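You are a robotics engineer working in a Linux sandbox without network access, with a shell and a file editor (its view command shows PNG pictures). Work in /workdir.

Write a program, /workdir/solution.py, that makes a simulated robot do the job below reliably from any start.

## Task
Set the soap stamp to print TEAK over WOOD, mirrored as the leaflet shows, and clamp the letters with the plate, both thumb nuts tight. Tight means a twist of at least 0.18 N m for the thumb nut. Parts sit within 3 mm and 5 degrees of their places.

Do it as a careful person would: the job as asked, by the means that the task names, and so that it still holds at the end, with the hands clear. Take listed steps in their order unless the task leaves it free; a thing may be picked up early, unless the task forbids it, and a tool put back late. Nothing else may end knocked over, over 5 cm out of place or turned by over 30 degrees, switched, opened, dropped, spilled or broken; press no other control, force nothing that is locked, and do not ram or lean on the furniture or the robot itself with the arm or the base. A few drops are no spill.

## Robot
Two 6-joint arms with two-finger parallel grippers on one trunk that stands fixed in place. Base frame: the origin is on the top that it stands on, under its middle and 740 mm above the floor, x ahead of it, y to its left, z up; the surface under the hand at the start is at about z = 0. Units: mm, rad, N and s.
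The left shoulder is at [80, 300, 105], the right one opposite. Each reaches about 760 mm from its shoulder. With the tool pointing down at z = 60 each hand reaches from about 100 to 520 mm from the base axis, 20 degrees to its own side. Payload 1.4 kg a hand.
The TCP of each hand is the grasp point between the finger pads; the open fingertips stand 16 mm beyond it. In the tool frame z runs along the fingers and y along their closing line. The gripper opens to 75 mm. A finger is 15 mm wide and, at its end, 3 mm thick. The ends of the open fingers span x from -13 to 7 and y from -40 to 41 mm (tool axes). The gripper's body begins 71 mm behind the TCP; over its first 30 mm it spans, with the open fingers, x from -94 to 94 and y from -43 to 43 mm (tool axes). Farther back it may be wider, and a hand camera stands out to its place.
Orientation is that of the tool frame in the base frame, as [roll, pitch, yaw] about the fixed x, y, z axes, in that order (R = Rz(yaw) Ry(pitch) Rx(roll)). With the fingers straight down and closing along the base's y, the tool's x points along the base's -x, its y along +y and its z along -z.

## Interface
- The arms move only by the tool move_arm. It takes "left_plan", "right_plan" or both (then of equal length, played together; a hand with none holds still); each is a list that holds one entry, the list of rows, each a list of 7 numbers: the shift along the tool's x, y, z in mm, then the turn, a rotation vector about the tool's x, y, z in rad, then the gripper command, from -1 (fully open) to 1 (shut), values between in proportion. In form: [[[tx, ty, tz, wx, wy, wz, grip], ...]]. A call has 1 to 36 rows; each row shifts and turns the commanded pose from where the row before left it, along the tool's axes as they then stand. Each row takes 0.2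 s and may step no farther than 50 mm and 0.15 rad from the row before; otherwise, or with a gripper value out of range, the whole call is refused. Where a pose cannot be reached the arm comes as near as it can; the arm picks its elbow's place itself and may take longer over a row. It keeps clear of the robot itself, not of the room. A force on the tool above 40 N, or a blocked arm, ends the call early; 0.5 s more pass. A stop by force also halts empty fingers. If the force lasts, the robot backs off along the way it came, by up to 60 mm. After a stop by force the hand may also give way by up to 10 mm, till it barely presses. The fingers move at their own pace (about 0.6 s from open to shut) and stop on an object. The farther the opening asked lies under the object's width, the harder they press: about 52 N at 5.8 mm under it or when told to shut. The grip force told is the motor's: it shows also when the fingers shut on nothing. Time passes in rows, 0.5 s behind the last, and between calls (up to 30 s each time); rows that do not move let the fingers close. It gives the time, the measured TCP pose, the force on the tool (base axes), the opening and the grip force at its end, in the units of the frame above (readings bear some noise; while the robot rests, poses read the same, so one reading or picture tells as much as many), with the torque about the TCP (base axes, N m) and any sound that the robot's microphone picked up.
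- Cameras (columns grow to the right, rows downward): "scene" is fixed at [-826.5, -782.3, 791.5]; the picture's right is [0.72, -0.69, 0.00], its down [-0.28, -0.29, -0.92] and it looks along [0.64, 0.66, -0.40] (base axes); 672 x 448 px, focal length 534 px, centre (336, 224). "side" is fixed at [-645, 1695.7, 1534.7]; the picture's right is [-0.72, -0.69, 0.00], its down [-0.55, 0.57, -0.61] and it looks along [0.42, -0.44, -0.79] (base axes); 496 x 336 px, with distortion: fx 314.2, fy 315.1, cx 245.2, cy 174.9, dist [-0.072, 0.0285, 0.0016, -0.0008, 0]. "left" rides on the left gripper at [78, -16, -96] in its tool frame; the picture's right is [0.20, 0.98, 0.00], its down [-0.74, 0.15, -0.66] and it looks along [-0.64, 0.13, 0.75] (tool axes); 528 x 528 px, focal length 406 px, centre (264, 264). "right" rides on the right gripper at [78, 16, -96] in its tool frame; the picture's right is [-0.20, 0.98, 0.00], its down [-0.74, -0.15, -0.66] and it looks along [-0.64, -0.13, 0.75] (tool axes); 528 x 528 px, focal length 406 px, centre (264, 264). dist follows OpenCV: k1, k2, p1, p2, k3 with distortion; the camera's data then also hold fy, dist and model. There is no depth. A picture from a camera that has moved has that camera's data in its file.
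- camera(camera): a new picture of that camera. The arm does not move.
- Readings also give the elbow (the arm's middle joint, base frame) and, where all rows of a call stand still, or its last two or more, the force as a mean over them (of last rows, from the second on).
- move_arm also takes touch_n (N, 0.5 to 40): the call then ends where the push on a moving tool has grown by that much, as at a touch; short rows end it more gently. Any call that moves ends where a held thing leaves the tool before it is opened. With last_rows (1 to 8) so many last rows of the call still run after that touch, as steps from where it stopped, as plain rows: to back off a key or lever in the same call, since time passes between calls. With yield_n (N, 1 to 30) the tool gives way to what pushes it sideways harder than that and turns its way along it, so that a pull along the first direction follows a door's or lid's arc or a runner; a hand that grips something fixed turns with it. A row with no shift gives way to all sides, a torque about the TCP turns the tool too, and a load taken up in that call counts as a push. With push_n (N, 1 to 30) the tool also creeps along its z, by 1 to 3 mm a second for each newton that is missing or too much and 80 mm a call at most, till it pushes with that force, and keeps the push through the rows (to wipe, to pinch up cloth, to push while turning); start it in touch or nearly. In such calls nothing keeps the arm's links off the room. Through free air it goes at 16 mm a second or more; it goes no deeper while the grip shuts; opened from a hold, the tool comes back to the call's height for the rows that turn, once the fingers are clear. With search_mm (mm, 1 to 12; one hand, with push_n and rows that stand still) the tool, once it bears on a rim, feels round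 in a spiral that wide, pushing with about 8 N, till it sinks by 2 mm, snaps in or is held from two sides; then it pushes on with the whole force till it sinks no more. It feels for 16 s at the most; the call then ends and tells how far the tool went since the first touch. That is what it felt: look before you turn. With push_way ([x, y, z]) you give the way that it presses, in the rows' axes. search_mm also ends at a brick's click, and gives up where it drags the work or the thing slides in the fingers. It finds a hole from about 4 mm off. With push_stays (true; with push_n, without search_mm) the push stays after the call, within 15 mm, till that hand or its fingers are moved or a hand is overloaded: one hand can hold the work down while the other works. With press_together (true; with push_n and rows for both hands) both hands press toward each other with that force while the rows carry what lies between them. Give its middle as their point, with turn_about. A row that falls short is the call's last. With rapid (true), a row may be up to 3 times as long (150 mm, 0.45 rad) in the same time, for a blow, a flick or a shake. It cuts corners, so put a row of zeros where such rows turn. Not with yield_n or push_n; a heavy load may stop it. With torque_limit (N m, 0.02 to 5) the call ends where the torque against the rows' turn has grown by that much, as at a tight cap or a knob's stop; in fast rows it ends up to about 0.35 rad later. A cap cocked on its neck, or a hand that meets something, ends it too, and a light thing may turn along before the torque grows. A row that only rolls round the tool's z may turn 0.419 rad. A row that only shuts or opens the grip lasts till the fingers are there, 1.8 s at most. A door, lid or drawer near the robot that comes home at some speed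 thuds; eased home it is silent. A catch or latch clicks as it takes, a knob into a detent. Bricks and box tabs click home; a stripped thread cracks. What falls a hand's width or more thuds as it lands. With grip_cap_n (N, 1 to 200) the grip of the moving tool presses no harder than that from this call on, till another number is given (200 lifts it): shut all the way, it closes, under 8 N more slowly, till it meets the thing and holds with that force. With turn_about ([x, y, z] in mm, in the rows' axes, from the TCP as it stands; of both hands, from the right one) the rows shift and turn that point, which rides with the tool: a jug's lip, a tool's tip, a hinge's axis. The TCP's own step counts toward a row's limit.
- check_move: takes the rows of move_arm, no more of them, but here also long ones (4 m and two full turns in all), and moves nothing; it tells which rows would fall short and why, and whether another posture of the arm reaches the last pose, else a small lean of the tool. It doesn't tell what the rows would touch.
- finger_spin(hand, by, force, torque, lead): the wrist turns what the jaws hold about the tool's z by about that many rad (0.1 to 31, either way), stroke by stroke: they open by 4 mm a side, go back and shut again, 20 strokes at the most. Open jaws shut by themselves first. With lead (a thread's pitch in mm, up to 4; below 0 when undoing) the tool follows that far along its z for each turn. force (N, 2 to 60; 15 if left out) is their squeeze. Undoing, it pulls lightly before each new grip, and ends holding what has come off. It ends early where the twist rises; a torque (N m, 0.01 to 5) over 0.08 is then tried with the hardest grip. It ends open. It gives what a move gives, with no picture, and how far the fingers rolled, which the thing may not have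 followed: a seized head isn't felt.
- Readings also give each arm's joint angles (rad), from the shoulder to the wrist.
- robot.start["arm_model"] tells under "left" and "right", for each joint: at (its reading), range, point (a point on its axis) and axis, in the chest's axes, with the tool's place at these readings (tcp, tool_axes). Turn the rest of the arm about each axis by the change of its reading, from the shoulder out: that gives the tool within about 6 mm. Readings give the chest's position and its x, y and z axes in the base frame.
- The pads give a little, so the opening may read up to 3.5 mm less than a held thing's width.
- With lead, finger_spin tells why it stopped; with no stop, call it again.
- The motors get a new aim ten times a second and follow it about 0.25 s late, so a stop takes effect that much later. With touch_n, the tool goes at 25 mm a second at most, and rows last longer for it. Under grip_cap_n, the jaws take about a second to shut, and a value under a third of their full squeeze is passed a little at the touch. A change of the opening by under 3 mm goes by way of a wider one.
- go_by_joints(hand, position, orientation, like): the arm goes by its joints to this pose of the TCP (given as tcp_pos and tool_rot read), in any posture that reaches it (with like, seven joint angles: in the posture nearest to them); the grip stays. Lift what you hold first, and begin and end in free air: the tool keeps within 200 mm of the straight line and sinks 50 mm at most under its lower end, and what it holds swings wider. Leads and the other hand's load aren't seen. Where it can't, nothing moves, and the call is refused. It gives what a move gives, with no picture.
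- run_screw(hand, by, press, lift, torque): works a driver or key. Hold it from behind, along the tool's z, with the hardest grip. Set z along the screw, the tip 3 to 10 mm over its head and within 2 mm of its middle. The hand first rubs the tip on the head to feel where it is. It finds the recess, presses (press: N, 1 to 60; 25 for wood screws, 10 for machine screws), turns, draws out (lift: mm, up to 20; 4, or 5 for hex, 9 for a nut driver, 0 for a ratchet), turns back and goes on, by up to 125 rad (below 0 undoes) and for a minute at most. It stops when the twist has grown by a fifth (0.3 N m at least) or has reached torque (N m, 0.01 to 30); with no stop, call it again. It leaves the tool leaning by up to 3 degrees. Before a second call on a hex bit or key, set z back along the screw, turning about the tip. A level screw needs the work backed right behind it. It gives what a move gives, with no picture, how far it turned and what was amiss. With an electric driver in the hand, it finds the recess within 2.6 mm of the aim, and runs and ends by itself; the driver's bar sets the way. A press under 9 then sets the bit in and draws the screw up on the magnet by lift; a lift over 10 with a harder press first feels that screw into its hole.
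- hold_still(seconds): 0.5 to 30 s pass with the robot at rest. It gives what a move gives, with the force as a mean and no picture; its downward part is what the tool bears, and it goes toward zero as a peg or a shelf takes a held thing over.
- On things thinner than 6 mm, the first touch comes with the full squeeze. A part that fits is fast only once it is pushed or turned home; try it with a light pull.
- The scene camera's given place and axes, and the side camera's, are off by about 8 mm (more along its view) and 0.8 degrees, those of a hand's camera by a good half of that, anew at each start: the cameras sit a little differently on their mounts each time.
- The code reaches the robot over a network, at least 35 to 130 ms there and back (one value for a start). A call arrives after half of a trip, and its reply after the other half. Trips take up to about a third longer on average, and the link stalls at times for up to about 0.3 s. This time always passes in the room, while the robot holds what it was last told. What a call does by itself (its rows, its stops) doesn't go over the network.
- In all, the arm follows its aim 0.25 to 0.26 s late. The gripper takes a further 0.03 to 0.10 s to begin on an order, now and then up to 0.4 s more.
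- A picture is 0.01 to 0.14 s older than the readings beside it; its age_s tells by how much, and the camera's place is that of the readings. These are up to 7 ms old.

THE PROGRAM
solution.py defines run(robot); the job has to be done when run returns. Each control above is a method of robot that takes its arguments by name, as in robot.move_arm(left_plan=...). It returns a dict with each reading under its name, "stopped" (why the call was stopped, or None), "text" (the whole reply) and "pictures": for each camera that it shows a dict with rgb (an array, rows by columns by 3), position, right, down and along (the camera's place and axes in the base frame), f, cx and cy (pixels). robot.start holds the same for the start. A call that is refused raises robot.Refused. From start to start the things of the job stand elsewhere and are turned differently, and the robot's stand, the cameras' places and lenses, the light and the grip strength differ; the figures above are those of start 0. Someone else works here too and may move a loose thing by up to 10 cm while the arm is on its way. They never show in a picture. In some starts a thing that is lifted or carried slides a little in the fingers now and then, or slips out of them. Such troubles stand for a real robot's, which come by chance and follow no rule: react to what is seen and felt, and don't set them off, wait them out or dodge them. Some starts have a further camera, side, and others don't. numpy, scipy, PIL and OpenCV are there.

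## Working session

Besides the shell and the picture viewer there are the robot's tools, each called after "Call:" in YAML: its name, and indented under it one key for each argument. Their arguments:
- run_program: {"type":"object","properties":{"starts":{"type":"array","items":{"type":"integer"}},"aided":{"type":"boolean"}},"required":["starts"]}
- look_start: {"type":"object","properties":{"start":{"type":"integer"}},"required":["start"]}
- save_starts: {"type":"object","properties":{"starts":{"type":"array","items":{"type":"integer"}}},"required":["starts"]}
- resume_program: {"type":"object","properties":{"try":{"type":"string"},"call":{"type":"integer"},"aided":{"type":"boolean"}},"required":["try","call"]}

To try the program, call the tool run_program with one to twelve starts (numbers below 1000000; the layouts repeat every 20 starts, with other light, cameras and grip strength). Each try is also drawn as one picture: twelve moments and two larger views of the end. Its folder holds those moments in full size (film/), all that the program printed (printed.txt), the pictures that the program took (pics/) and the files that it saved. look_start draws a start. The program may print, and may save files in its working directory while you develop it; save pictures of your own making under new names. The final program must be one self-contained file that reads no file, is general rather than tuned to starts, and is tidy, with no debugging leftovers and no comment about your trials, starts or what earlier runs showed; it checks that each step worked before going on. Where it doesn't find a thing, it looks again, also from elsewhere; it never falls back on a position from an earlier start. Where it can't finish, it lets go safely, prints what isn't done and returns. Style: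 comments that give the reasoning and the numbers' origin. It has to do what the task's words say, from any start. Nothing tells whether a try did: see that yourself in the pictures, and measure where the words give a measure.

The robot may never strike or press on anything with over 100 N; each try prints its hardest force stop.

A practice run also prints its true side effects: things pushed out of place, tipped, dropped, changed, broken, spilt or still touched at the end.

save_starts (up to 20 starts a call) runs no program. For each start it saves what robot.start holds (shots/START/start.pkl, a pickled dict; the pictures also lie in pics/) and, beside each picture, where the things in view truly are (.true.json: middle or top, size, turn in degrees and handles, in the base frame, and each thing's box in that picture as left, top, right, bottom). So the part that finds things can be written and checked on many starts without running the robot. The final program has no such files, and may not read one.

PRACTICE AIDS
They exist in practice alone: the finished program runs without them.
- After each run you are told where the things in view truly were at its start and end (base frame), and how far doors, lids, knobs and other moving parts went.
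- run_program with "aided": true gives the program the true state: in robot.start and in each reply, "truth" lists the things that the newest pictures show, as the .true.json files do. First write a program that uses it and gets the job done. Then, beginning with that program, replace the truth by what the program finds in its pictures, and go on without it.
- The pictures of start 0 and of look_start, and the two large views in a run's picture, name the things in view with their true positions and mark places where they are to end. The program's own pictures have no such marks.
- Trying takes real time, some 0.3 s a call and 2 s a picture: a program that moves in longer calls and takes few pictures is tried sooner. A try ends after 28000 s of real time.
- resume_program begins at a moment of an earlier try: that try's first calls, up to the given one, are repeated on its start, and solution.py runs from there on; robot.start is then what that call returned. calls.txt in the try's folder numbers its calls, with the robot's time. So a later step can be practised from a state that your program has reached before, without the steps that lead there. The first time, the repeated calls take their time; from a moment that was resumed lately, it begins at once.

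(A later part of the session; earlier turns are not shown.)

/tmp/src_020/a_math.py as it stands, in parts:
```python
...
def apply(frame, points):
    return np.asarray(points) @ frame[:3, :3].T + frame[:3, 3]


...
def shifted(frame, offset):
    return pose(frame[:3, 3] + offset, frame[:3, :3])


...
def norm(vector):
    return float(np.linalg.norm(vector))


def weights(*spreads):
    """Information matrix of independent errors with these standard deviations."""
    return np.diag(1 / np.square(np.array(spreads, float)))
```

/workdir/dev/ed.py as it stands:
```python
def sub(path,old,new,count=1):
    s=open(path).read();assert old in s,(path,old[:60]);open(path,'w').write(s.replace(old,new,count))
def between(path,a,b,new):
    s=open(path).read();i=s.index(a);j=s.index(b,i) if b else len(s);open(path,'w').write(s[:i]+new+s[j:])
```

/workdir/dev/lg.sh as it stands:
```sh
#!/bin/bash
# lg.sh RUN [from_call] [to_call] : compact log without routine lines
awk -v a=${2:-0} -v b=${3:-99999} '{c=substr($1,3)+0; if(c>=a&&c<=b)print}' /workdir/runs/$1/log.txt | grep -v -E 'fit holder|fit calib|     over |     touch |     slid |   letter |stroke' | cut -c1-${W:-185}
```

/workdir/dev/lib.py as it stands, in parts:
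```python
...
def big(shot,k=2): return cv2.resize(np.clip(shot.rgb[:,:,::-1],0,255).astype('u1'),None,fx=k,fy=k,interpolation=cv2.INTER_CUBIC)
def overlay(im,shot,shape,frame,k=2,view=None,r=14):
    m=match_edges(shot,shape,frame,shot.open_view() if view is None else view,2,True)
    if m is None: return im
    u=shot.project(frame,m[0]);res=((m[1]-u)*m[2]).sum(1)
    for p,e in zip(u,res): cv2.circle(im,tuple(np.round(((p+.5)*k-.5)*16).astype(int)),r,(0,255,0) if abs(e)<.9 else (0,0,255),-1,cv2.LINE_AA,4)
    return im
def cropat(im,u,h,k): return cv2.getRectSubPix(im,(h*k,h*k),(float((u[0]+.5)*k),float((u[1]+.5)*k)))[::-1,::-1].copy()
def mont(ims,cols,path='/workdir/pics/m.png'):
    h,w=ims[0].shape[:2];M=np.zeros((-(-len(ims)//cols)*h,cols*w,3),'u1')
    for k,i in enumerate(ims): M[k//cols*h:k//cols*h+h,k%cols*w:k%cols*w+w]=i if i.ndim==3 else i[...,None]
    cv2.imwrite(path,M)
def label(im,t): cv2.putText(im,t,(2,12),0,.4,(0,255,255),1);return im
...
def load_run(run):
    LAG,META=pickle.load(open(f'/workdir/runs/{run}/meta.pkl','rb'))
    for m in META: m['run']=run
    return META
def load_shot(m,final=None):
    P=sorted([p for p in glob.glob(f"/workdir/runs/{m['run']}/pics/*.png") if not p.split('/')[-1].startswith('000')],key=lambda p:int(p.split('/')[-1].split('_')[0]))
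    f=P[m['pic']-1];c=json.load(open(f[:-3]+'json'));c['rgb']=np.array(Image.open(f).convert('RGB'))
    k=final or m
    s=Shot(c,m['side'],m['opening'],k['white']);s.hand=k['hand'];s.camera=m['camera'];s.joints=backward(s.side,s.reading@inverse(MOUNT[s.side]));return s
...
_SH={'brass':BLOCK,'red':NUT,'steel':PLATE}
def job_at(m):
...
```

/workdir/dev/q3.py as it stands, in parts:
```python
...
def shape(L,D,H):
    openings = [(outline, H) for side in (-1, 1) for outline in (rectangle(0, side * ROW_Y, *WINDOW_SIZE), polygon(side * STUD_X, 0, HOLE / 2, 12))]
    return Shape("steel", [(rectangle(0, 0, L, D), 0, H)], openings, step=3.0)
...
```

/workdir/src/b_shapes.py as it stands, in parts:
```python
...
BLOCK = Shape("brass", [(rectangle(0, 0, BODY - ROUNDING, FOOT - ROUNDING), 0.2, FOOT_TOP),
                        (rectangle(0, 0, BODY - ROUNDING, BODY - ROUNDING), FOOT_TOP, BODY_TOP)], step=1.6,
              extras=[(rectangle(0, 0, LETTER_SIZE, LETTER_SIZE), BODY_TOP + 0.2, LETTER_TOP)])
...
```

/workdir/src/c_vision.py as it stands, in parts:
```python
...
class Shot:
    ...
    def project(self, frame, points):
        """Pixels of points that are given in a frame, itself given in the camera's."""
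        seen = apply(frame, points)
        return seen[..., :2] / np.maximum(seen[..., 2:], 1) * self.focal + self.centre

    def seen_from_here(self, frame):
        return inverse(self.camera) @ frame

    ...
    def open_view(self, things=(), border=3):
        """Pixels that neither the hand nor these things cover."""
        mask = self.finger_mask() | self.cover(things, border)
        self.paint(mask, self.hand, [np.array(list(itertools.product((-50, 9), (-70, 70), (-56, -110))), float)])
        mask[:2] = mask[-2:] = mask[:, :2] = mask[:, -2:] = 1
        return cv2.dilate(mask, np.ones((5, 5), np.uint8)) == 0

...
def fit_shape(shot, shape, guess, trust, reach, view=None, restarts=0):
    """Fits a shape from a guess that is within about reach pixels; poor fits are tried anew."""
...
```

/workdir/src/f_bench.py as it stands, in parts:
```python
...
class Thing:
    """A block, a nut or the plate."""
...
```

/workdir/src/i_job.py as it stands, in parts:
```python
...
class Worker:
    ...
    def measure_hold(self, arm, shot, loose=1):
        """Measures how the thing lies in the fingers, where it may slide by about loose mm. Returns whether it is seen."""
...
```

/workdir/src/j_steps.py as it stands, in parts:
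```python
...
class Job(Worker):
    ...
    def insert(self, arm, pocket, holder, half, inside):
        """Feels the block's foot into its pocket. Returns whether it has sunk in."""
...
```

```bash
cd /workdir && cat > /tmp/h1.py <<'E'
NOTE=[]
def dbg(what,*a):
    if what=='note': NOTE.append(a)
    if what=='fit': NOTE.append(a)
exec(open('/workdir/dev/lib.py').read())
import os,re
ims=[];n=0;two=0
for run in sorted(os.path.basename(p) for p in glob.glob('runs/022_*')):
    for m in load_run(run):
        if not m['held']: continue
        j,a=job_at(m);a.held=Thing(_SH[m['held']],np.eye(4));a.grip=m['grip'];a.first_grip=a.grip
        s=load_shot(m);NOTE.clear();j.measure_hold(a,s);n+=1
        sc=[x for x in NOTE if x[0].strip()=='slip?']
        if sc:
            two+=1
            if sc[0][1][1]>sc[0][1][0]:
                fit=NOTE[-1][3];guess=NOTE[-1][4];sh=a.held.shape
                d=s.camera[:3,:3]@(apply(fit.frame,sh.middle)-apply(guess,sh.middle))
                print(run,m['pic'],m['held'],sc[0][1],round(fit.share,2),d)
                im=overlay(big(s,3),s,sh,fit.frame,3);ims.append(label(cropat(im,s.project(fit.frame,sh.middle),130,3),run[-2:]+' %d'%m['pic']))
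print(n,two,len(ims))
if ims: mont(ims[:16],4)
E
time python3 /tmp/h1.py
```

```text
022_start80 36 brass [0.43, 0.58] 0.7 [ 1.11 -0.04 -5.41]
022_start80 42 brass [0.61, 0.62] 0.84 [-3.22  1.11 -3.67]
022_start82 58 brass [0.47, 0.68] 0.86 [-1.17  2.15 -5.81]
022_start82 59 brass [0.68, 0.74] 0.89 [ 1.52  1.   -5.43]
022_start89 137 brass [0.58, 0.73] 0.83 [ 0.26  0.1  -5.45]
022_start91 77 brass [0.15, 0.32] 0.46 [ 0.79 -1.39 -4.85]
022_start94 34 brass [0.41, 0.45] 0.53 [ 0.08  0.04 -5.  ]
022_start94 37 brass [0.28, 0.37] 0.54 [-0.79  2.25 -5.48]
022_start94 38 brass [0.15, 0.16] 0.29 [-0.26  1.18 -4.54]
423 92 9
real	0m18.870s
user	0m18.390s
sys	0m0.384s
```

View /workdir/pics/m.png

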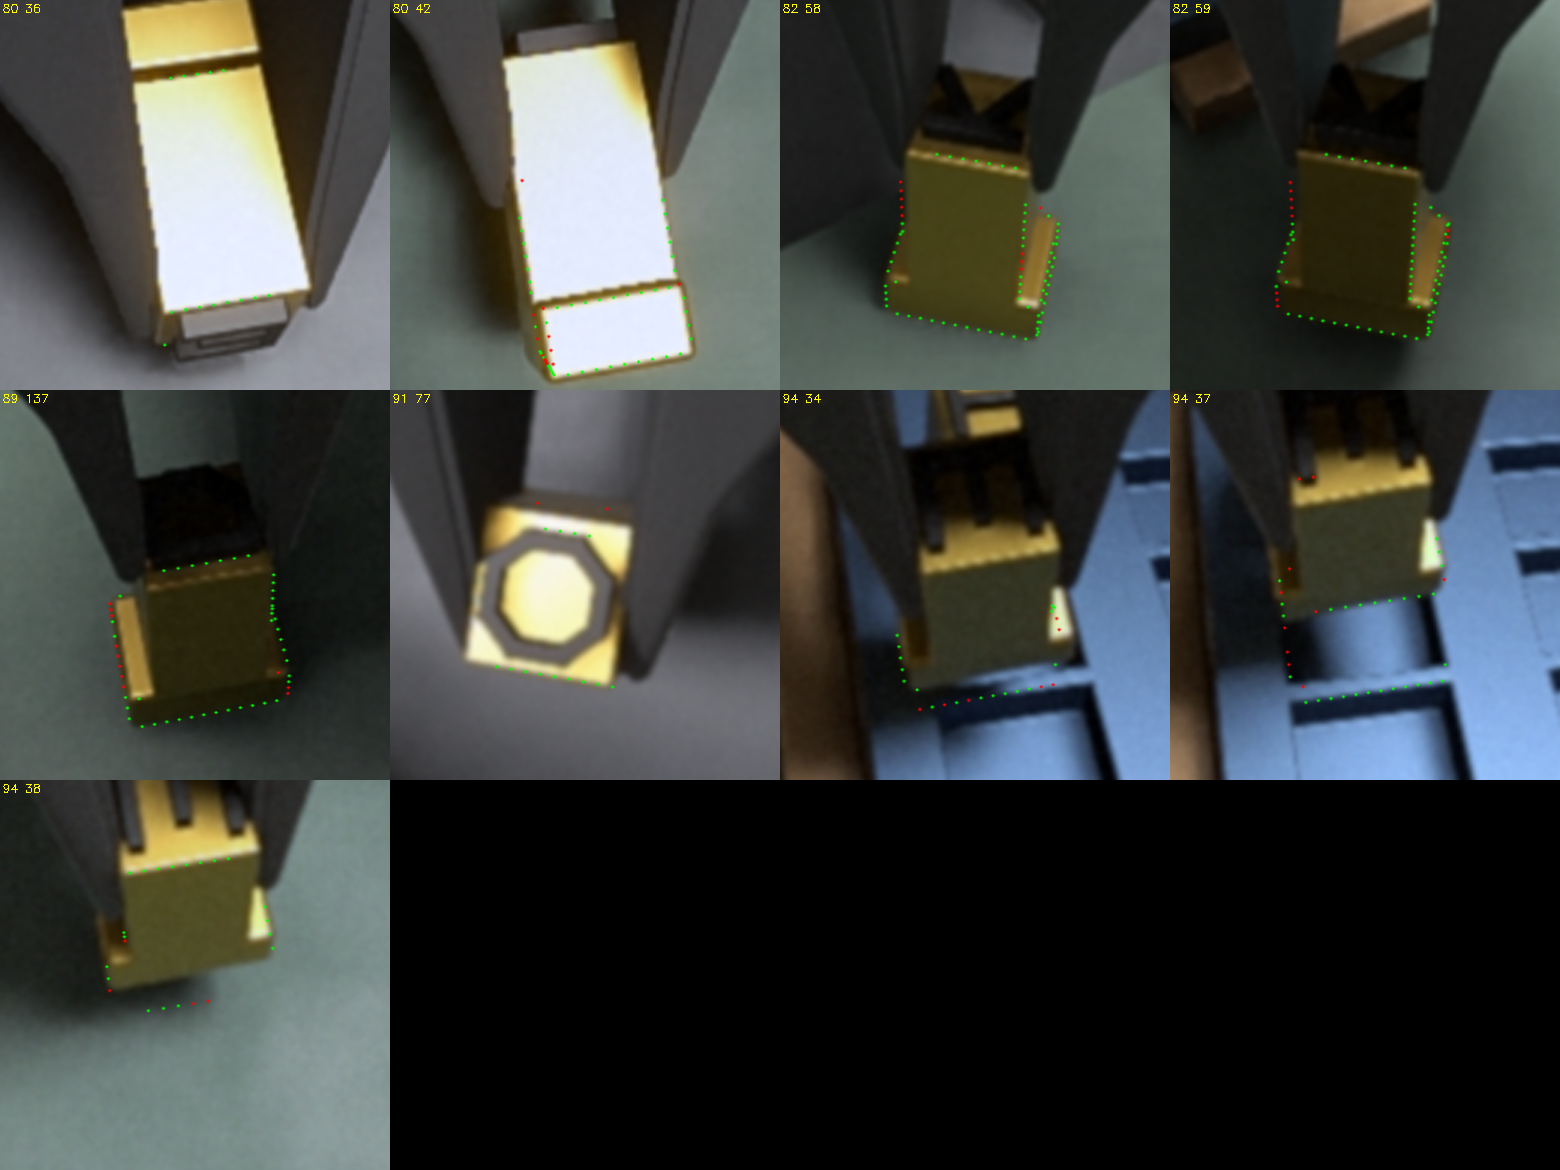

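```bash
cd /workdir && W=170 dev/lg.sh 022_start94 1 110 | sed -n 1,200p | grep -v calib | head -60
```

```text
[c48 p24 t86]   steel None 0.00 w0.0 [276. -88.  22.] yaw -91 tilt 0 | true  pl d=[ 0.  -0.  -0.5] yaw -90.0 tilt 0
[c48 p24 t86]   brass N 2.01 w4.0 [ 441. -368.   27.] yaw 88 tilt 0 | true  n  d=[ 0.8 -2.5  0.6] yaw -90.0 tilt 0
[c48 p24 t86]   brass E 1.65 w3.8 [ 434. -232.   26.] yaw 31 tilt 0 | true  e  d=[ 0.9 -2.8  0.3] yaw 33.0 tilt 0
[c48 p24 t86]   brass D 1.33 w4.1 [ 309. -221.   27.] yaw 54 tilt 0 | true  d  d=[-1.2 -1.5  0.6] yaw 54.0 tilt 0
[c48 p24 t86]   brass T 3.16 w4.0 [ 133. -138.   17.] yaw 21 tilt 0 | true  t  d=[ 0.7 -1.3  0.1] yaw 24.0 tilt 0
[c48 p24 t86]   brass W 0.02 w3.5 [ 173. -169.    8.] yaw -118 tilt 96 | true  o  d=[ 0.9 -2.3 -0.5] yaw 63.0 tilt 97
[c48 p24 t86]   brass K 1.72 w4.1 [469. 187.  25.] yaw -155 tilt 0 | true  k  d=[-1.6  2.  -1. ] yaw -155.0 tilt 0
[c48 p24 t86]   brass O 0.21 w3.6 [514. 164.  24.] yaw 12 tilt 0 | true  o  d=[-0.8  1.6 -1.9] yaw 12.0 tilt 0
[c48 p24 t86]   brass I 2.39 w4.3 [384. 185.  26.] yaw 89 tilt 0 | true  i  d=[-2.6 -0.   0.3] yaw 90.0 tilt 0
[c48 p24 t86]   brass W 0.75 w3.4 [359. 221.  27.] yaw 99 tilt 0 | true  w  d=[-3.7  2.2  1.3] yaw 101.0 tilt 0
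[c48 p24 t86]   brass L 0.72 w3.1 [447. 129.  26.] yaw -92 tilt 0 | true  l  d=[-3.1  0.4  0.3] yaw -90.0 tilt 0
[c48 p24 t86]   red None 0.00 w3.1 [331. 129.  17.] yaw 19 tilt 0 | true nut d=[-1.9  0.2 -0.3] yaw 171.0 tilt 0
[c48 p24 t86]   brass A 0.66 w4.1 [ 472. -250.   26.] yaw -147 tilt 0 | true  a  d=[-0.8 -0.1  0. ] yaw -142.0 tilt 0
[c48 p24 t86] STATE survey at call 48
[c48 p24 t86] PLAN brass T 3.16 w4.0 [ 133. -138.   17.] yaw 21 tilt 0 | true  t  d=[ 0.7 -1.3  0.1] yaw 24.0 tilt 0
[c48 p24 t86]      right direct 28.0 1.2 [0. 0. 0.] grip [-0.  -3.  35.7] z [ 0.    0.14 -0.99] joints [ 70. -17. 138.  49.  83. -41.] cpu 19
[c50 p25 t104]   take T 4.26 w6.0 [-0.36  1.13  2.06] [-0.    0.    1.21] | true  t  d=[-0.  -0.4  2.2] yaw 24.0 tilt 0
[c52 p26 t107]   take T 4.87 w7.8 [-1.    1.12  1.94] [-0.    0.    1.02] | true  t  d=[-0.6 -0.7  2.1] yaw 24.0 tilt 0
[c54 p26 t110]   grip w 14.1 miss [-0.12 -0.06  0.05] [0.09 0.04 0.29] f [-0.7  0.   1.4]
[c56 p27 t111]   fit hold 0.98 46 [0.25 0.29 0.2 ] [ 0.14  0.16 -0.02]
[c58 p28 t118]   fit hold 0.89 42 [-0.34  0.06  0.4 ] [0.89 0.75 0.65]
[c62 p28 t130]     down [ 1.76  0.08 -7.76] f [-0.33  1.16  6.01]
[c63 p28 t133]     straight [ 2.11 -0.15 -7.33] f [-0.83  1.47  3.21]
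[c68 p29 t138] PLAN brass E 1.65 w3.8 [ 434. -232.   26.] yaw 31 tilt 0 | true  e  d=[ 0.9 -2.8  0.3] yaw 33.0 tilt 0
[c68 p29 t138]      right direct 28.0 1.2 [0. 0. 0.] grip [ 0.   0.  36.1] z [-0.14  0.   -0.99] joints [ 15.  44.  64.  77.  91. -17.] cpu 20
[c70 p30 t141]   take E 1.85 w6.5 [-0.83  1.    1.41] [ 0.    0.   -0.44] | true  e  d=[-0.4 -2.4  1.7] yaw 33.0 tilt 0
[c72 p31 t143]   take E 2.17 w5.4 [-0.58  1.55  0.5 ] [0.   0.   0.36] | true  e  d=[-0.4 -1.8  0.8] yaw 33.0 tilt 0
[c74 p31 t147]   grip w 13.2 miss [-0.2   0.06 -0.33] [-0.05  0.04 -0.41] f [2.7 0.1 2.6]
[c76 p32 t148]   fit hold 0.94 33 [ 0.61 -0.42  0.32] [-0.08 -0.16 -0.04]
[c78 p33 t155]   fit hold 0.89 25 [ 0.13 -0.07 -0.27] [0.09 0.19 0.16]
[c82 p33 t167]   LAG right [-1.4  -1.35  6.21] [-0.14 -0.08  0.31] [ 1.4 -2.  13.1]
[c82 p33 t167]     down [ 0.43  0.3  -4.72] f [ 2.02  1.37 13.1 ]
[c84 p33 t174]   LAG right [-4.45 -4.54  0.82] [ 1.11 -0.81  0.11] [-2.8 -3.  -0.4]
[c85 p33 t180]   LAG right [-1.3  -1.15  5.91] [0.19 0.15 0.36] [ 1.2 -2.  14. ]
[c85 p33 t180]     down [ 0.06  0.42 -5.02] f [ 2.02  1.16 14.  ]
[c89 p34 t187]   fit hold 0.51 18 [-2.44 -0.23 -0.27] [ 0.3  -0.24 -0.59]
[c93 p34 t198]   LAG right [-1.57  0.28  6.16] [0.44 0.05 0.28] [ 1.  -1.1 11. ]
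[c93 p34 t198]     down [-1.32  0.8  -5.09] f [ 1.05  0.99 11.01]
[c96 p34 t211]   LAG right [-1.67  0.68  6.06] [0.55 0.28 0.28] [ 0.8 -1.  11.8]
[c96 p34 t211]     down [-1.88  0.98 -5.18] f [ 0.95  0.79 11.8 ]
[c100 p35 t219]   fit hold 0.43 18 [-1.65 -0.1  -0.25] [-0.5   0.19 -0.53]
[c104 p35 t231]   LAG right [-1.27  1.64  6.41] [0.49 0.63 0.81] [-0.1 -0.7 11.8]
[c104 p35 t231]     down [-2.99  0.47 -5.2 ] f [ 0.68 -0.14 11.8 ]
[c107 p35 t244]   LAG right [-1.67  2.14  6.61] [0.22 0.8  0.7 ] [ 1.3 -0.8 12.4]
[c107 p35 t244]     down [-3.6   0.69 -4.99] f [ 0.75  1.26 12.41]
```

```bash
cd /workdir && python3 dev/ov.py 022_start94 32:hold 33:hold 34:hold 35:hold 36:hold 37:hold 38:hold 33:holder w=450 cols=4; grep -n "c7[6-9]\|c8[0-9]\|c9[0-3]" runs/022_start94/log.txt | cut -c1-150; W=150 dev/lg.sh 022_start94 107 175 | head -40
```

```text
46:[c76 p32 t148]   fit hold 0.94 33 [ 0.61 -0.42  0.32] [-0.08 -0.16 -0.04]
47:[c78 p33 t155]   fit hold 0.89 25 [ 0.13 -0.07 -0.27] [0.09 0.19 0.16]
48:[c78 p33 t155]   fit holder 0.97 133 [-0.33 -1.87 -0.33] [-0.3  -0.19  0.06]
49:[c79 p33 t156]     over [2.34 4.96 3.81] f [-1.54  2.08 -1.18]
50:[c80 p33 t158]     touch [ 1.82  4.45 -1.91] f [-0.44  2.96  5.52]
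51:[c81 p33 t160]     slid [ 0.29  0.27 -1.89] f [ 2.25 -2.46  0.38]
52:[c82 p33 t167]   LAG right [-1.4  -1.35  6.21] [-0.14 -0.08  0.31] [ 1.4 -2.  13.1]
53:[c82 p33 t167]     down [ 0.43  0.3  -4.72] f [ 2.02  1.37 13.1 ]
54:[c84 p33 t174]   LAG right [-4.45 -4.54  0.82] [ 1.11 -0.81  0.11] [-2.8 -3.  -0.4]
55:[c84 p33 t174]     slid [ 0.05  0.19 -2.16] f [ 3.05 -2.74 -0.42]
56:[c85 p33 t180]   LAG right [-1.3  -1.15  5.91] [0.19 0.15 0.36] [ 1.2 -2.  14. ]
57:[c85 p33 t180]     down [ 0.06  0.42 -5.02] f [ 2.02  1.16 14.  ]
58:[c89 p34 t187]   fit hold 0.51 18 [-2.44 -0.23 -0.27] [ 0.3  -0.24 -0.59]
59:[c89 p34 t187]   fit holder 0.85 131 [-0.98 -1.22  0.31] [-0.18  0.14 -0.12]
60:[c90 p34 t188]     over [3.37 3.6  2.98] f [-1.03  1.28 -1.  ]
61:[c91 p34 t190]     touch [ 2.51  3.46 -2.23] f [-0.38  2.77  6.41]
62:[c92 p34 t192]     slid [-1.66  0.85 -2.71] f [ 2.55 -2.34 -0.1 ]
63:[c93 p34 t198]   LAG right [-1.57  0.28  6.16] [0.44 0.05 0.28] [ 1.  -1.1 11. ]
64:[c93 p34 t198]     down [-1.32  0.8  -5.09] f [ 1.05  0.99 11.01]
384:[c762 p142 t1503]    stroke 33.71 False 26.4 [-0.16 -0.09  0.02]
385:[c766 p142 t1510]    stroke 34.22 False 26.4 [-0.15 -0.18  0.04]
386:[c770 p142 t1517]    stroke 34.74 False 26.4 [-0.13 -0.17  0.02]
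387:[c774 p142 t1525]    stroke 35.25 False 26.4 [-0.09  0.01  0.07]
388:[c778 p142 t1532]    stroke 35.75 False 26.6 [-0.03 -0.08  0.03]
389:[c782 p142 t1540]    stroke 36.26 False 26.6 [-0.1  -0.07  0.03]
390:[c786 p142 t1547]    stroke 36.77 False 26.6 [-0.09 -0.02  0.06]
391:[c790 p142 t1554]    stroke 37.09 False 26.6 [-0.07  0.02  0.06]
392:[c791 p142 t1556]    stroke 37.27 False 26.6 [-0.11 -0.15  0.08]
393:[c795 p142 t1564]    stroke 37.77 False 26.6 [-0.15 -0.2   0.12]
394:[c799 p142 t1572] move_arm stop: stopped in row 6 (left hand): the torque grew by the amount asked; the commanded pose is now the measured one | s
395:[c800 p142 t1574]    twist [0.92 0.36 0.33 0.34 0.2  2.06] [0.1  0.34 0.27] [ 3.8 -3.5  1.7] 26.8
396:[c800 p142 t1574]    stroke 37.99 True 26.8 [0.1  0.34 0.27]
397:[c866 p168 t1749] PLAN red None 0.00 w2.4 [ 470. -410.   17.] yaw 15 tilt 0 | true nut d=[ 2.8 -0.2  0.2] yaw -26.0 tilt 0
398:[c866 p168 t1749]      right direct 40.0 1.2 [0. 0. 0.] grip [ 0.  0. 23.] z [ 0.  0. -1.] joints [-20.  35.  81.  63.  89. 100.] cpu 106
399:[c868 p169 t1756]   take None 0.00 w5.1 [-0.47 -0.66  1.25] [ -0.     0.   -10.83] | true nut d=[ 2.5 -0.9  1.4] yaw -26.0 tilt 0
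400:[c870 p170 t1759]   take None 0.00 w5.8 [0.06 0.67 1.07] [  0.    -0.   -11.53] | true nut d=[2.7 0.5 1.2] yaw -26.0 tilt 0
401:[c872 p170 t1762]   grip w 26.2 miss [ 0.51 -0.58  0.1 ] [-0.1   0.07 -0.05] f [-0.1 -0.1  0.3]
402:[c874 p171 t1763]   fit hold 0.94 46 [-0.96 -1.05  0.35] [-0.61 -0.03 -0.1 ]
403:[c877 p172 t1773]   fit hold 0.97 32 [-0.37 -0.06 -0.16] [-0.    0.43 -0.1 ]
404:[c877 p172 t1773]   fit holder 0.79 74 [-1.03  0.17 -0.22] [-0.2  -0.03  0.18]
405:[c881 p172 t1782]    stud -1.36 [ 0.51  0.71 -3.92] f [ 0.1 -0.2  3.2]
406:[c882 p172 t1787]    stroke 2.61 False 26.0 [-0.08 -0.41 -0.02]
407:[c886 p172 t1803]    stroke 6.26 False 26.0 [-0.16 -0.21  0.01]
408:[c890 p172 t1820]    stroke 9.92 False 26.2 [-0.03  0.3   0.06]
409:[c894 p172 t1836]    stroke 13.57 False 26.2 [ 0.01 -0.03  0.01]
410:[c898 p172 t1853]    stroke 17.22 False 26.2 [-0.01 -0.02  0.04]
411:[c902 p172 t1869]    stroke 20.87 False 26.0 [-0.13  0.09  0.02]
412:[c906 p172 t1885]    stroke 24.53 False 26.0 [-0.06  0.    0.06]
413:[c910 p172 t1901]    stroke 28.17 False 26.0 [-0.11 -0.07  0.05]
414:[c914 p172 t1917]    stroke 31.81 False 26.0 [-0.02 -0.36  0.04]
415:[c918 p172 t1933]    stroke 35.45 False 26.0 [-0.05 -0.11 -0.01]
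416:[c922 p172 t1947]    stroke 37.08 False 26.0 [ 0.05 -0.19 -0.01]
417:[c923 p172 t1953] move_arm stop: stopped in row 20 (right hand): the torque grew by the amount asked; the commanded pose is now the measured one |
418:[c924 p172 t1955]    twist [ 0.46  0.69 -0.17  0.29  0.51  2.59] [-0.06 -0.2   0.27] [1.7 1.8 0.7] 26.0
419:[c924 p172 t1955]    stroke 38.14 True 26.0 [-0.06 -0.2   0.27]
420:[c928 p172 t1963] END real 1972 cpu 108
[c107 p35 t244]   LAG right [-1.67  2.14  6.61] [0.22 0.8  0.7 ] [ 1.3 -0.8 12.4]
[c107 p35 t244]     down [-3.6   0.69 -4.99] f [ 0.75  1.26 12.41]
[c111 p36 t251]   fit hold 0.44 21 [-1.63  0.36 -0.22] [-0.11 -0.16 -0.8 ]
[c115 p36 t263]   LAG right [-0.71  3.08  6.69] [0.08 0.51 0.69] [-0.8 -0.3 11.1]
[c115 p36 t263]     down [-4.28 -0.4  -4.51] f [ 0.37 -0.84 11.09]
[c118 p36 t276]   LAG right [-0.01  2.28  6.59] [0.11 0.34 0.92] [ 1.1 -0.2  9.3]
[c118 p36 t276]     down [-3.36 -1.11 -4.63] f [0.23 1.06 9.3 ]
[c122 p37 t283]   fit hold 0.46 24 [-4.    0.28 -0.44] [-0.26 -1.64 -0.73]
[c122 p37 t283] SETBACK it has slid too far in the fingers
[c124 p38 t286]   fit hold 0.27 17 [-2.36  0.01 -0.33] [ 0.11 -1.53  0.1 ]
[c124 p38 t286]   fit hold 0.86 30 [8.69 0.31 5.01] [-0.16  0.36  0.87]
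[c125 p38 t290]   LAG right [-1.87  0.44  6.68] [-0.02  0.85  0.48] [-0.7 -2.6 10.9]
[c125 p38 t290]   down at [ 470. -161.   42.] dz 2.61 f [-0.7 -2.6 10.9]
[c128 p38 t294] PLAN brass E 2.17 w2.0 [ 469. -157.   26.] yaw -90 tilt 0 | true  e  d=[-0.7  2.1  0.4] yaw -87.0 tilt 0
[c128 p38 t294]      right direct 28.0 1.2 [0. 0. 0.] grip [-1.   0.  35.2] z [-0.28  0.   -0.96] joints [ 20.  36.  74.  62.  73. -70.] cpu 24
[c130 p39 t301]   take E 2.36 w4.7 [ 0.71  1.95 -1.04] [-0.   -0.    0.49] | true  e  d=[ 1.3  1.4 -0.7] yaw -87.0 tilt 0
[c132 p40 t304]   take E 2.49 w4.5 [ 0.42  1.68 -1.14] [ 0.   -0.   -0.63] | true  e  d=[ 1.   1.7 -0.8] yaw -87.0 tilt 0
[c134 p40 t308]   grip w 13.0 miss [ 0.57 -0.06  0.43] [-0.06  0.21  0.22] f [1.2 0.7 3.2]
[c136 p41 t310]   fit hold 0.81 44 [0.71 0.09 0.47] [-0.46 -0.68 -0.19]
[c138 p42 t313]   fit hold 0.78 42 [0.27 0.07 0.25] [ 0.49 -0.41  0.1 ]
[c142 p42 t325]     down [ 0.25  0.96 -8.49] f [-1.19 -0.13  2.8 ]
[c143 p42 t328]     straight [ 0.15  0.86 -8.19] f [-1.54  1.97  5.1 ]
[c148 p43 t333] PLAN brass A 0.54 w4.1 [ 472. -250.   26.] yaw -147 tilt 0 | true  a  d=[-0.8  0.9  0. ] yaw -142.0 tilt 0
[c148 p43 t333]      right direct 28.0 1.2 [0. 0. 0.] grip [-1.   0.  35.2] z [-0.28  0.   -0.96] joints [  8.  29.  86.  48.  82. -24.] cpu 27
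[c150 p44 t337]   take A 1.93 w4.9 [-1.45  3.64 -0.79] [-0.   -0.    3.02] | true  a  d=[ 2.4 -1.3 -0.8] yaw -142.0 tilt 0
[c152 p45 t340]   take A 2.81 w5.4 [-1.8   1.55  0.12] [-0.   -0.    2.57] | true  a  d=[1.6 0.7 0.1] yaw -142.0 tilt 0
[c154 p45 t343]   grip w 13.2 miss [ 0.63 -0.06  0.4 ] [0.04 0.1  0.27] f [1.  0.6 0.6]
[c156 p46 t344]   fit hold 0.85 46 [0.83 0.42 1.12] [ 0.29 -0.72  0.06]
[c158 p47 t348]   fit hold 0.85 45 [0.57 0.03 0.66] [-0.12  0.48 -0.25]
[c162 p47 t361]     down [ 1.43  0.49 -7.18] f [-1.03  1.77  6.  ]
[c163 p47 t364]     straight [ 0.74  0.58 -6.59] f [-0.23  1.89  4.3 ]
[c168 p48 t369] PLAN brass K 1.72 w4.1 [469. 187.  25.] yaw -155 tilt 0 | true  k  d=[-1.6  3.  -1. ] yaw -155.0 tilt 0
[c168 p48 t369]      left relay 28.0 1.2 [0. 0. 0.] grip [ 3.  -0.  35.7] z [-0.14  0.   -0.99] joints [14. 38. 72. 65. 98. 36.] cpu 29
[c171 p49 t378]   take K 3.10 w5.0 [0.84 0.41 0.99] [-0.   -0.   -0.26] | true  k  d=[-2.2  2.2 -0. ] yaw -155.0 tilt 0
[c173 p50 t382]   take K 4.06 w5.8 [-0.76 -1.1   0.67] [-0.   -0.   -0.37] | true  k  d=[-1.5  4.3 -0.4] yaw -155.0 tilt 0
[c175 p50 t385]   grip w 13.2 miss [-0.62 -0.28 -0.25] [-0.05 -0.15  0.23] f [ 1.7 -0.2  2.8]
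```

View /workdir/pics/m.png

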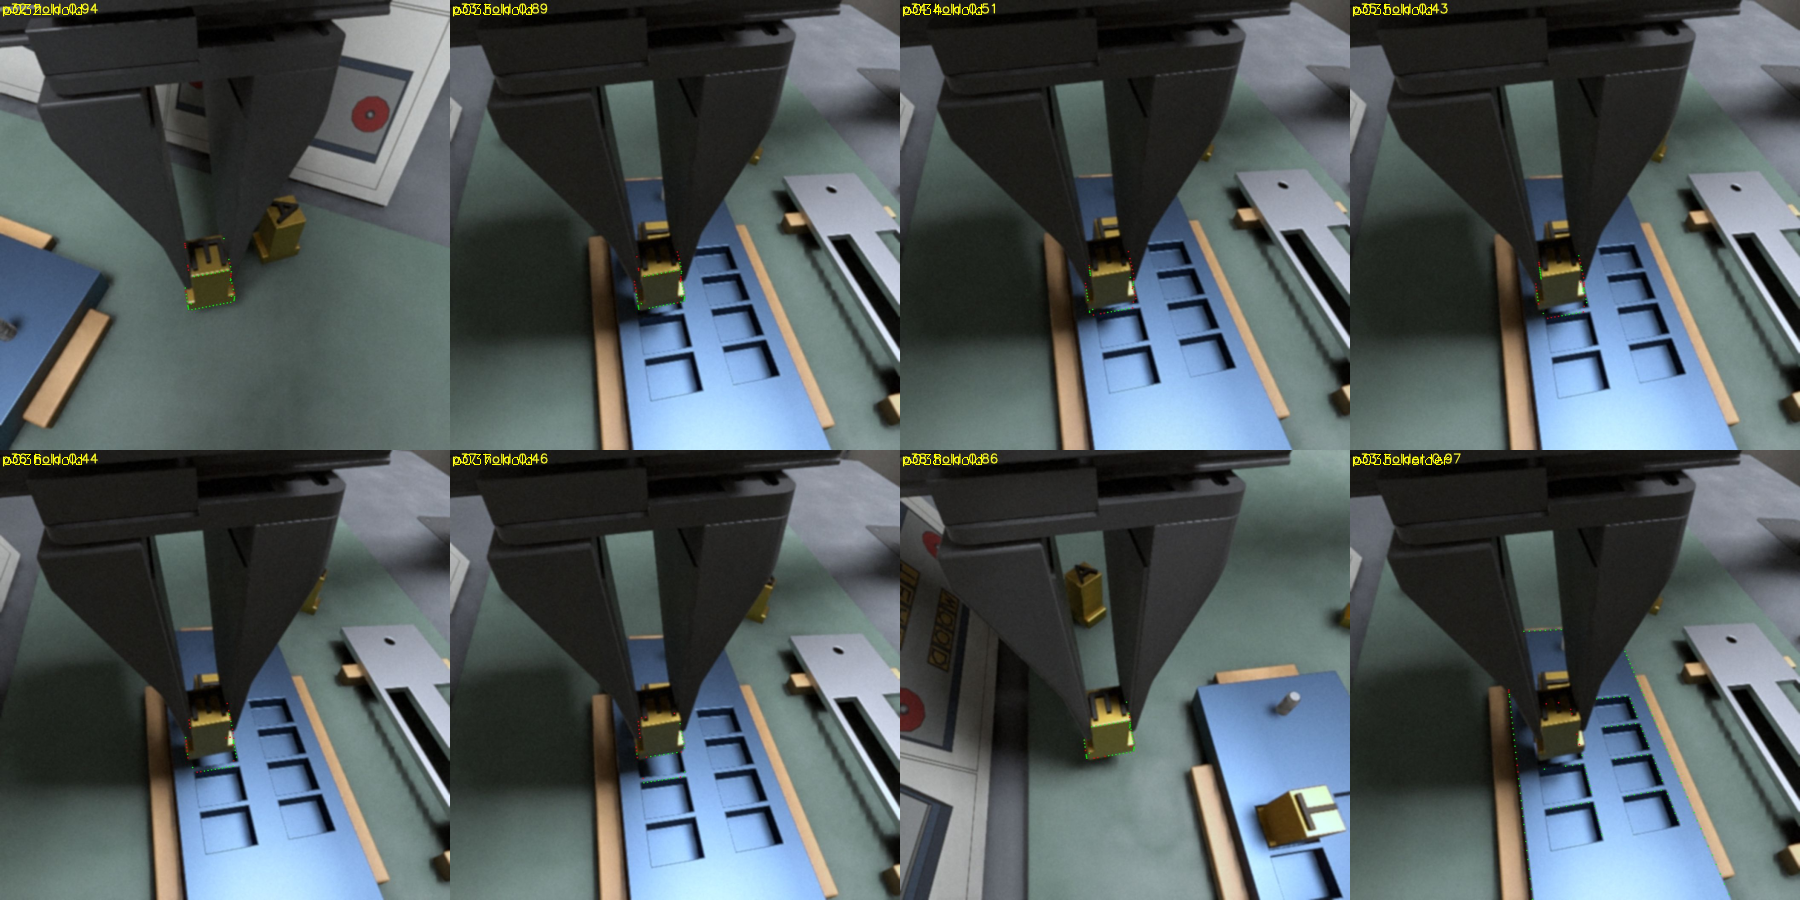

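```bash
cd /workdir && python3 - <<'E'
import sys;sys.path.insert(0,'dev')
from ed import *
between('src/i_job.py','''        # It may also have slipped down by some mm.''','''        dbg("fit", "hold"''','''        # It may have stayed put, moved a little, or slipped down. A fit for the one ends on other edges
        # if the other is true, so all are tried, and the least move wins among those that match alike.
        fits = []
        for slip, reach, restarts in ((0, 2, 0), (0, 8, 3), (5, 8, 3)):
            start = shot.seen_from_here(shifted(shot.camera @ guess, -slip * Z))
            fit = fit_shape(shot, shape, start, trust, reach * loose, view, restarts * loose)
            strayed = norm(apply(start, shape.middle) - apply(fit.frame, shape.middle))
            fits.append((fit.share - 0.04 * strayed / loose - 0.015 * slip, fit))
            if fits[-1][0] > 0.85:
                break
        fit = max(fits, key=lambda scored: scored[0])[1]
        dbg("note", "   slip?", [round(float(one[0]), 2) for one in fits]) if len(fits) > 1 else None  #DBG
''')
E
cat > /tmp/h1.py <<'E'
NOTE=[]
def dbg(what,*a):
    if what=='note': NOTE.append(a)
    if what=='fit': NOTE.append(a)
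exec(open('/workdir/dev/lib.py').read())
import os,re
ims=[];n=0;wins=np.zeros(3,int);D=[]
for run in sorted(os.path.basename(p) for p in glob.glob('runs/022_*')):
    for m in load_run(run):
        if not m['held']: continue
        j,a=job_at(m);a.held=Thing(_SH[m['held']],np.eye(4));a.grip=m['grip'];a.first_grip=a.grip;sh=a.held.shape
        s=load_shot(m);NOTE.clear();j.measure_hold(a,s);n+=1
        fit=NOTE[-1][3];guess=NOTE[-1][4]
        to_tool = np.kron(np.eye(2), m['grip'][:3, :3].T)
        trust = to_tool.T @ weights(1.5 , 1.0, 1.0 , 0.02, 0.03 , 0.02) @ to_tool
        view = s.open_view([(s.seen_from_here(t.frame), t.shape) for t in j.bench.things if t.shape in (sh, BLOCK)])
        old=fit_shape(s,sh,guess,trust,8,view,3)
        sc=[x for x in NOTE if x[0].strip()=='slip?'];w=int(np.argmax(sc[0][1])) if sc else 0;wins[w]+=1
        d=s.camera[:3,:3]@(apply(fit.frame,sh.middle)-apply(old.frame,sh.middle));D.append(norm(d))
        if norm(d)>0.8:
            print(run,m['pic'],m['held'],sc and sc[0][1],round(fit.share,2),round(old.share,2),d)
            for f in (old,fit):
                im=overlay(big(s,2),s,sh,f.frame,2,view);ims.append(label(cropat(im,s.project(fit.frame,sh.middle),110,2),run[-2:]+' %d %.2f'%(m['pic'],f.share)))
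print(n,wins,len(ims),np.percentile(D,[50,75,90,95]))
if ims: mont(ims[:48],8)
E
time python3 /tmp/h1.py
```

```text
022_start80 36 brass [0.75, 0.43, 0.58] 0.79 0.5 [ 0.21  1.17 -0.19]
022_start80 42 brass [0.34, 0.61, 0.62] 0.84 0.68 [-1.73  0.4  -4.54]
022_start81 92 steel [0.84, 0.83, 0.55] 0.86 0.87 [-0.08  0.31 -0.77]
022_start81 94 steel [] 0.9 0.82 [-0.15 -0.26 -1.81]
022_start81 96 steel [0.73, 0.73, 0.8] 0.96 0.77 [-0.33  0.13 -3.99]
022_start81 97 steel [0.73, 0.74, 0.79] 0.91 0.77 [-0.34 -0.35 -4.36]
022_start81 98 steel [0.69, 0.7, 0.85] 0.96 0.71 [-0.39 -0.27 -4.62]
022_start81 99 steel [0.71, 0.72, 0.79] 0.89 0.74 [-0.38 -0.51 -4.3 ]
022_start81 100 steel [0.7, 0.7, 0.83] 0.94 0.71 [-0.36 -0.43 -4.35]
022_start82 58 brass [0.38, 0.47, 0.68] 0.86 0.52 [-1.07  1.21 -5.4 ]
022_start82 59 brass [0.52, 0.68, 0.74] 0.89 0.86 [-1.29 -1.93 -3.36]
022_start83 105 steel [0.75, 0.75, 0.48] 0.76 0.79 [-0.15 -0.25 -0.89]
022_start83 106 steel [0.79, 0.74, 0.6] 0.83 0.79 [-0.28 -0.35 -1.98]
022_start88 34 brass [] 1.0 0.69 [-0.88  0.06 -0.13]
022_start89 137 brass [0.39, 0.58, 0.73] 0.83 0.69 [-0.97  2.35 -4.43]
022_start89 138 brass [0.6, 0.73, 0.75] 0.92 0.77 [ 1.02  1.67 -4.16]
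022_start89 139 brass [0.77, 0.73, 0.73] 0.8 0.76 [0.2  0.71 0.33]
022_start89 143 brass [0.76, 0.8, 0.81] 0.96 0.83 [ 1.    1.16 -3.91]
022_start89 158 steel [0.75, 0.73, 0.45] 0.76 0.78 [-0.12 -0.72 -0.9 ]
022_start90 83 brass [0.6, 0.59, 0.64] 0.78 0.64 [-0.48  1.98 -3.96]
022_start91 77 brass [0.28, 0.15, 0.32] 0.46 0.28 [-0.71  1.28 -6.  ]
022_start91 101 steel [0.8, 0.79, 0.29] 0.84 0.85 [-0.24  0.21 -1.9 ]
022_start91 103 steel [0.69, 0.69, 0.65] 0.71 0.75 [-0.16  0.32 -1.68]
022_start94 34 brass [0.48, 0.41, 0.45] 0.5 0.51 [-0.03 -2.64  0.89]
022_start94 37 brass [0.16, 0.28, 0.37] 0.54 0.46 [-1.16 -2.12 -4.37]
022_start94 38 brass [0.23, 0.15, 0.16] 0.23 0.27 [ 0.08 -2.82  0.37]
423 [248 161  14] 52 [0.01 0.07 0.37 1.14]
real	0m30.572s
user	0m30.478s
sys	0m0.292s
```

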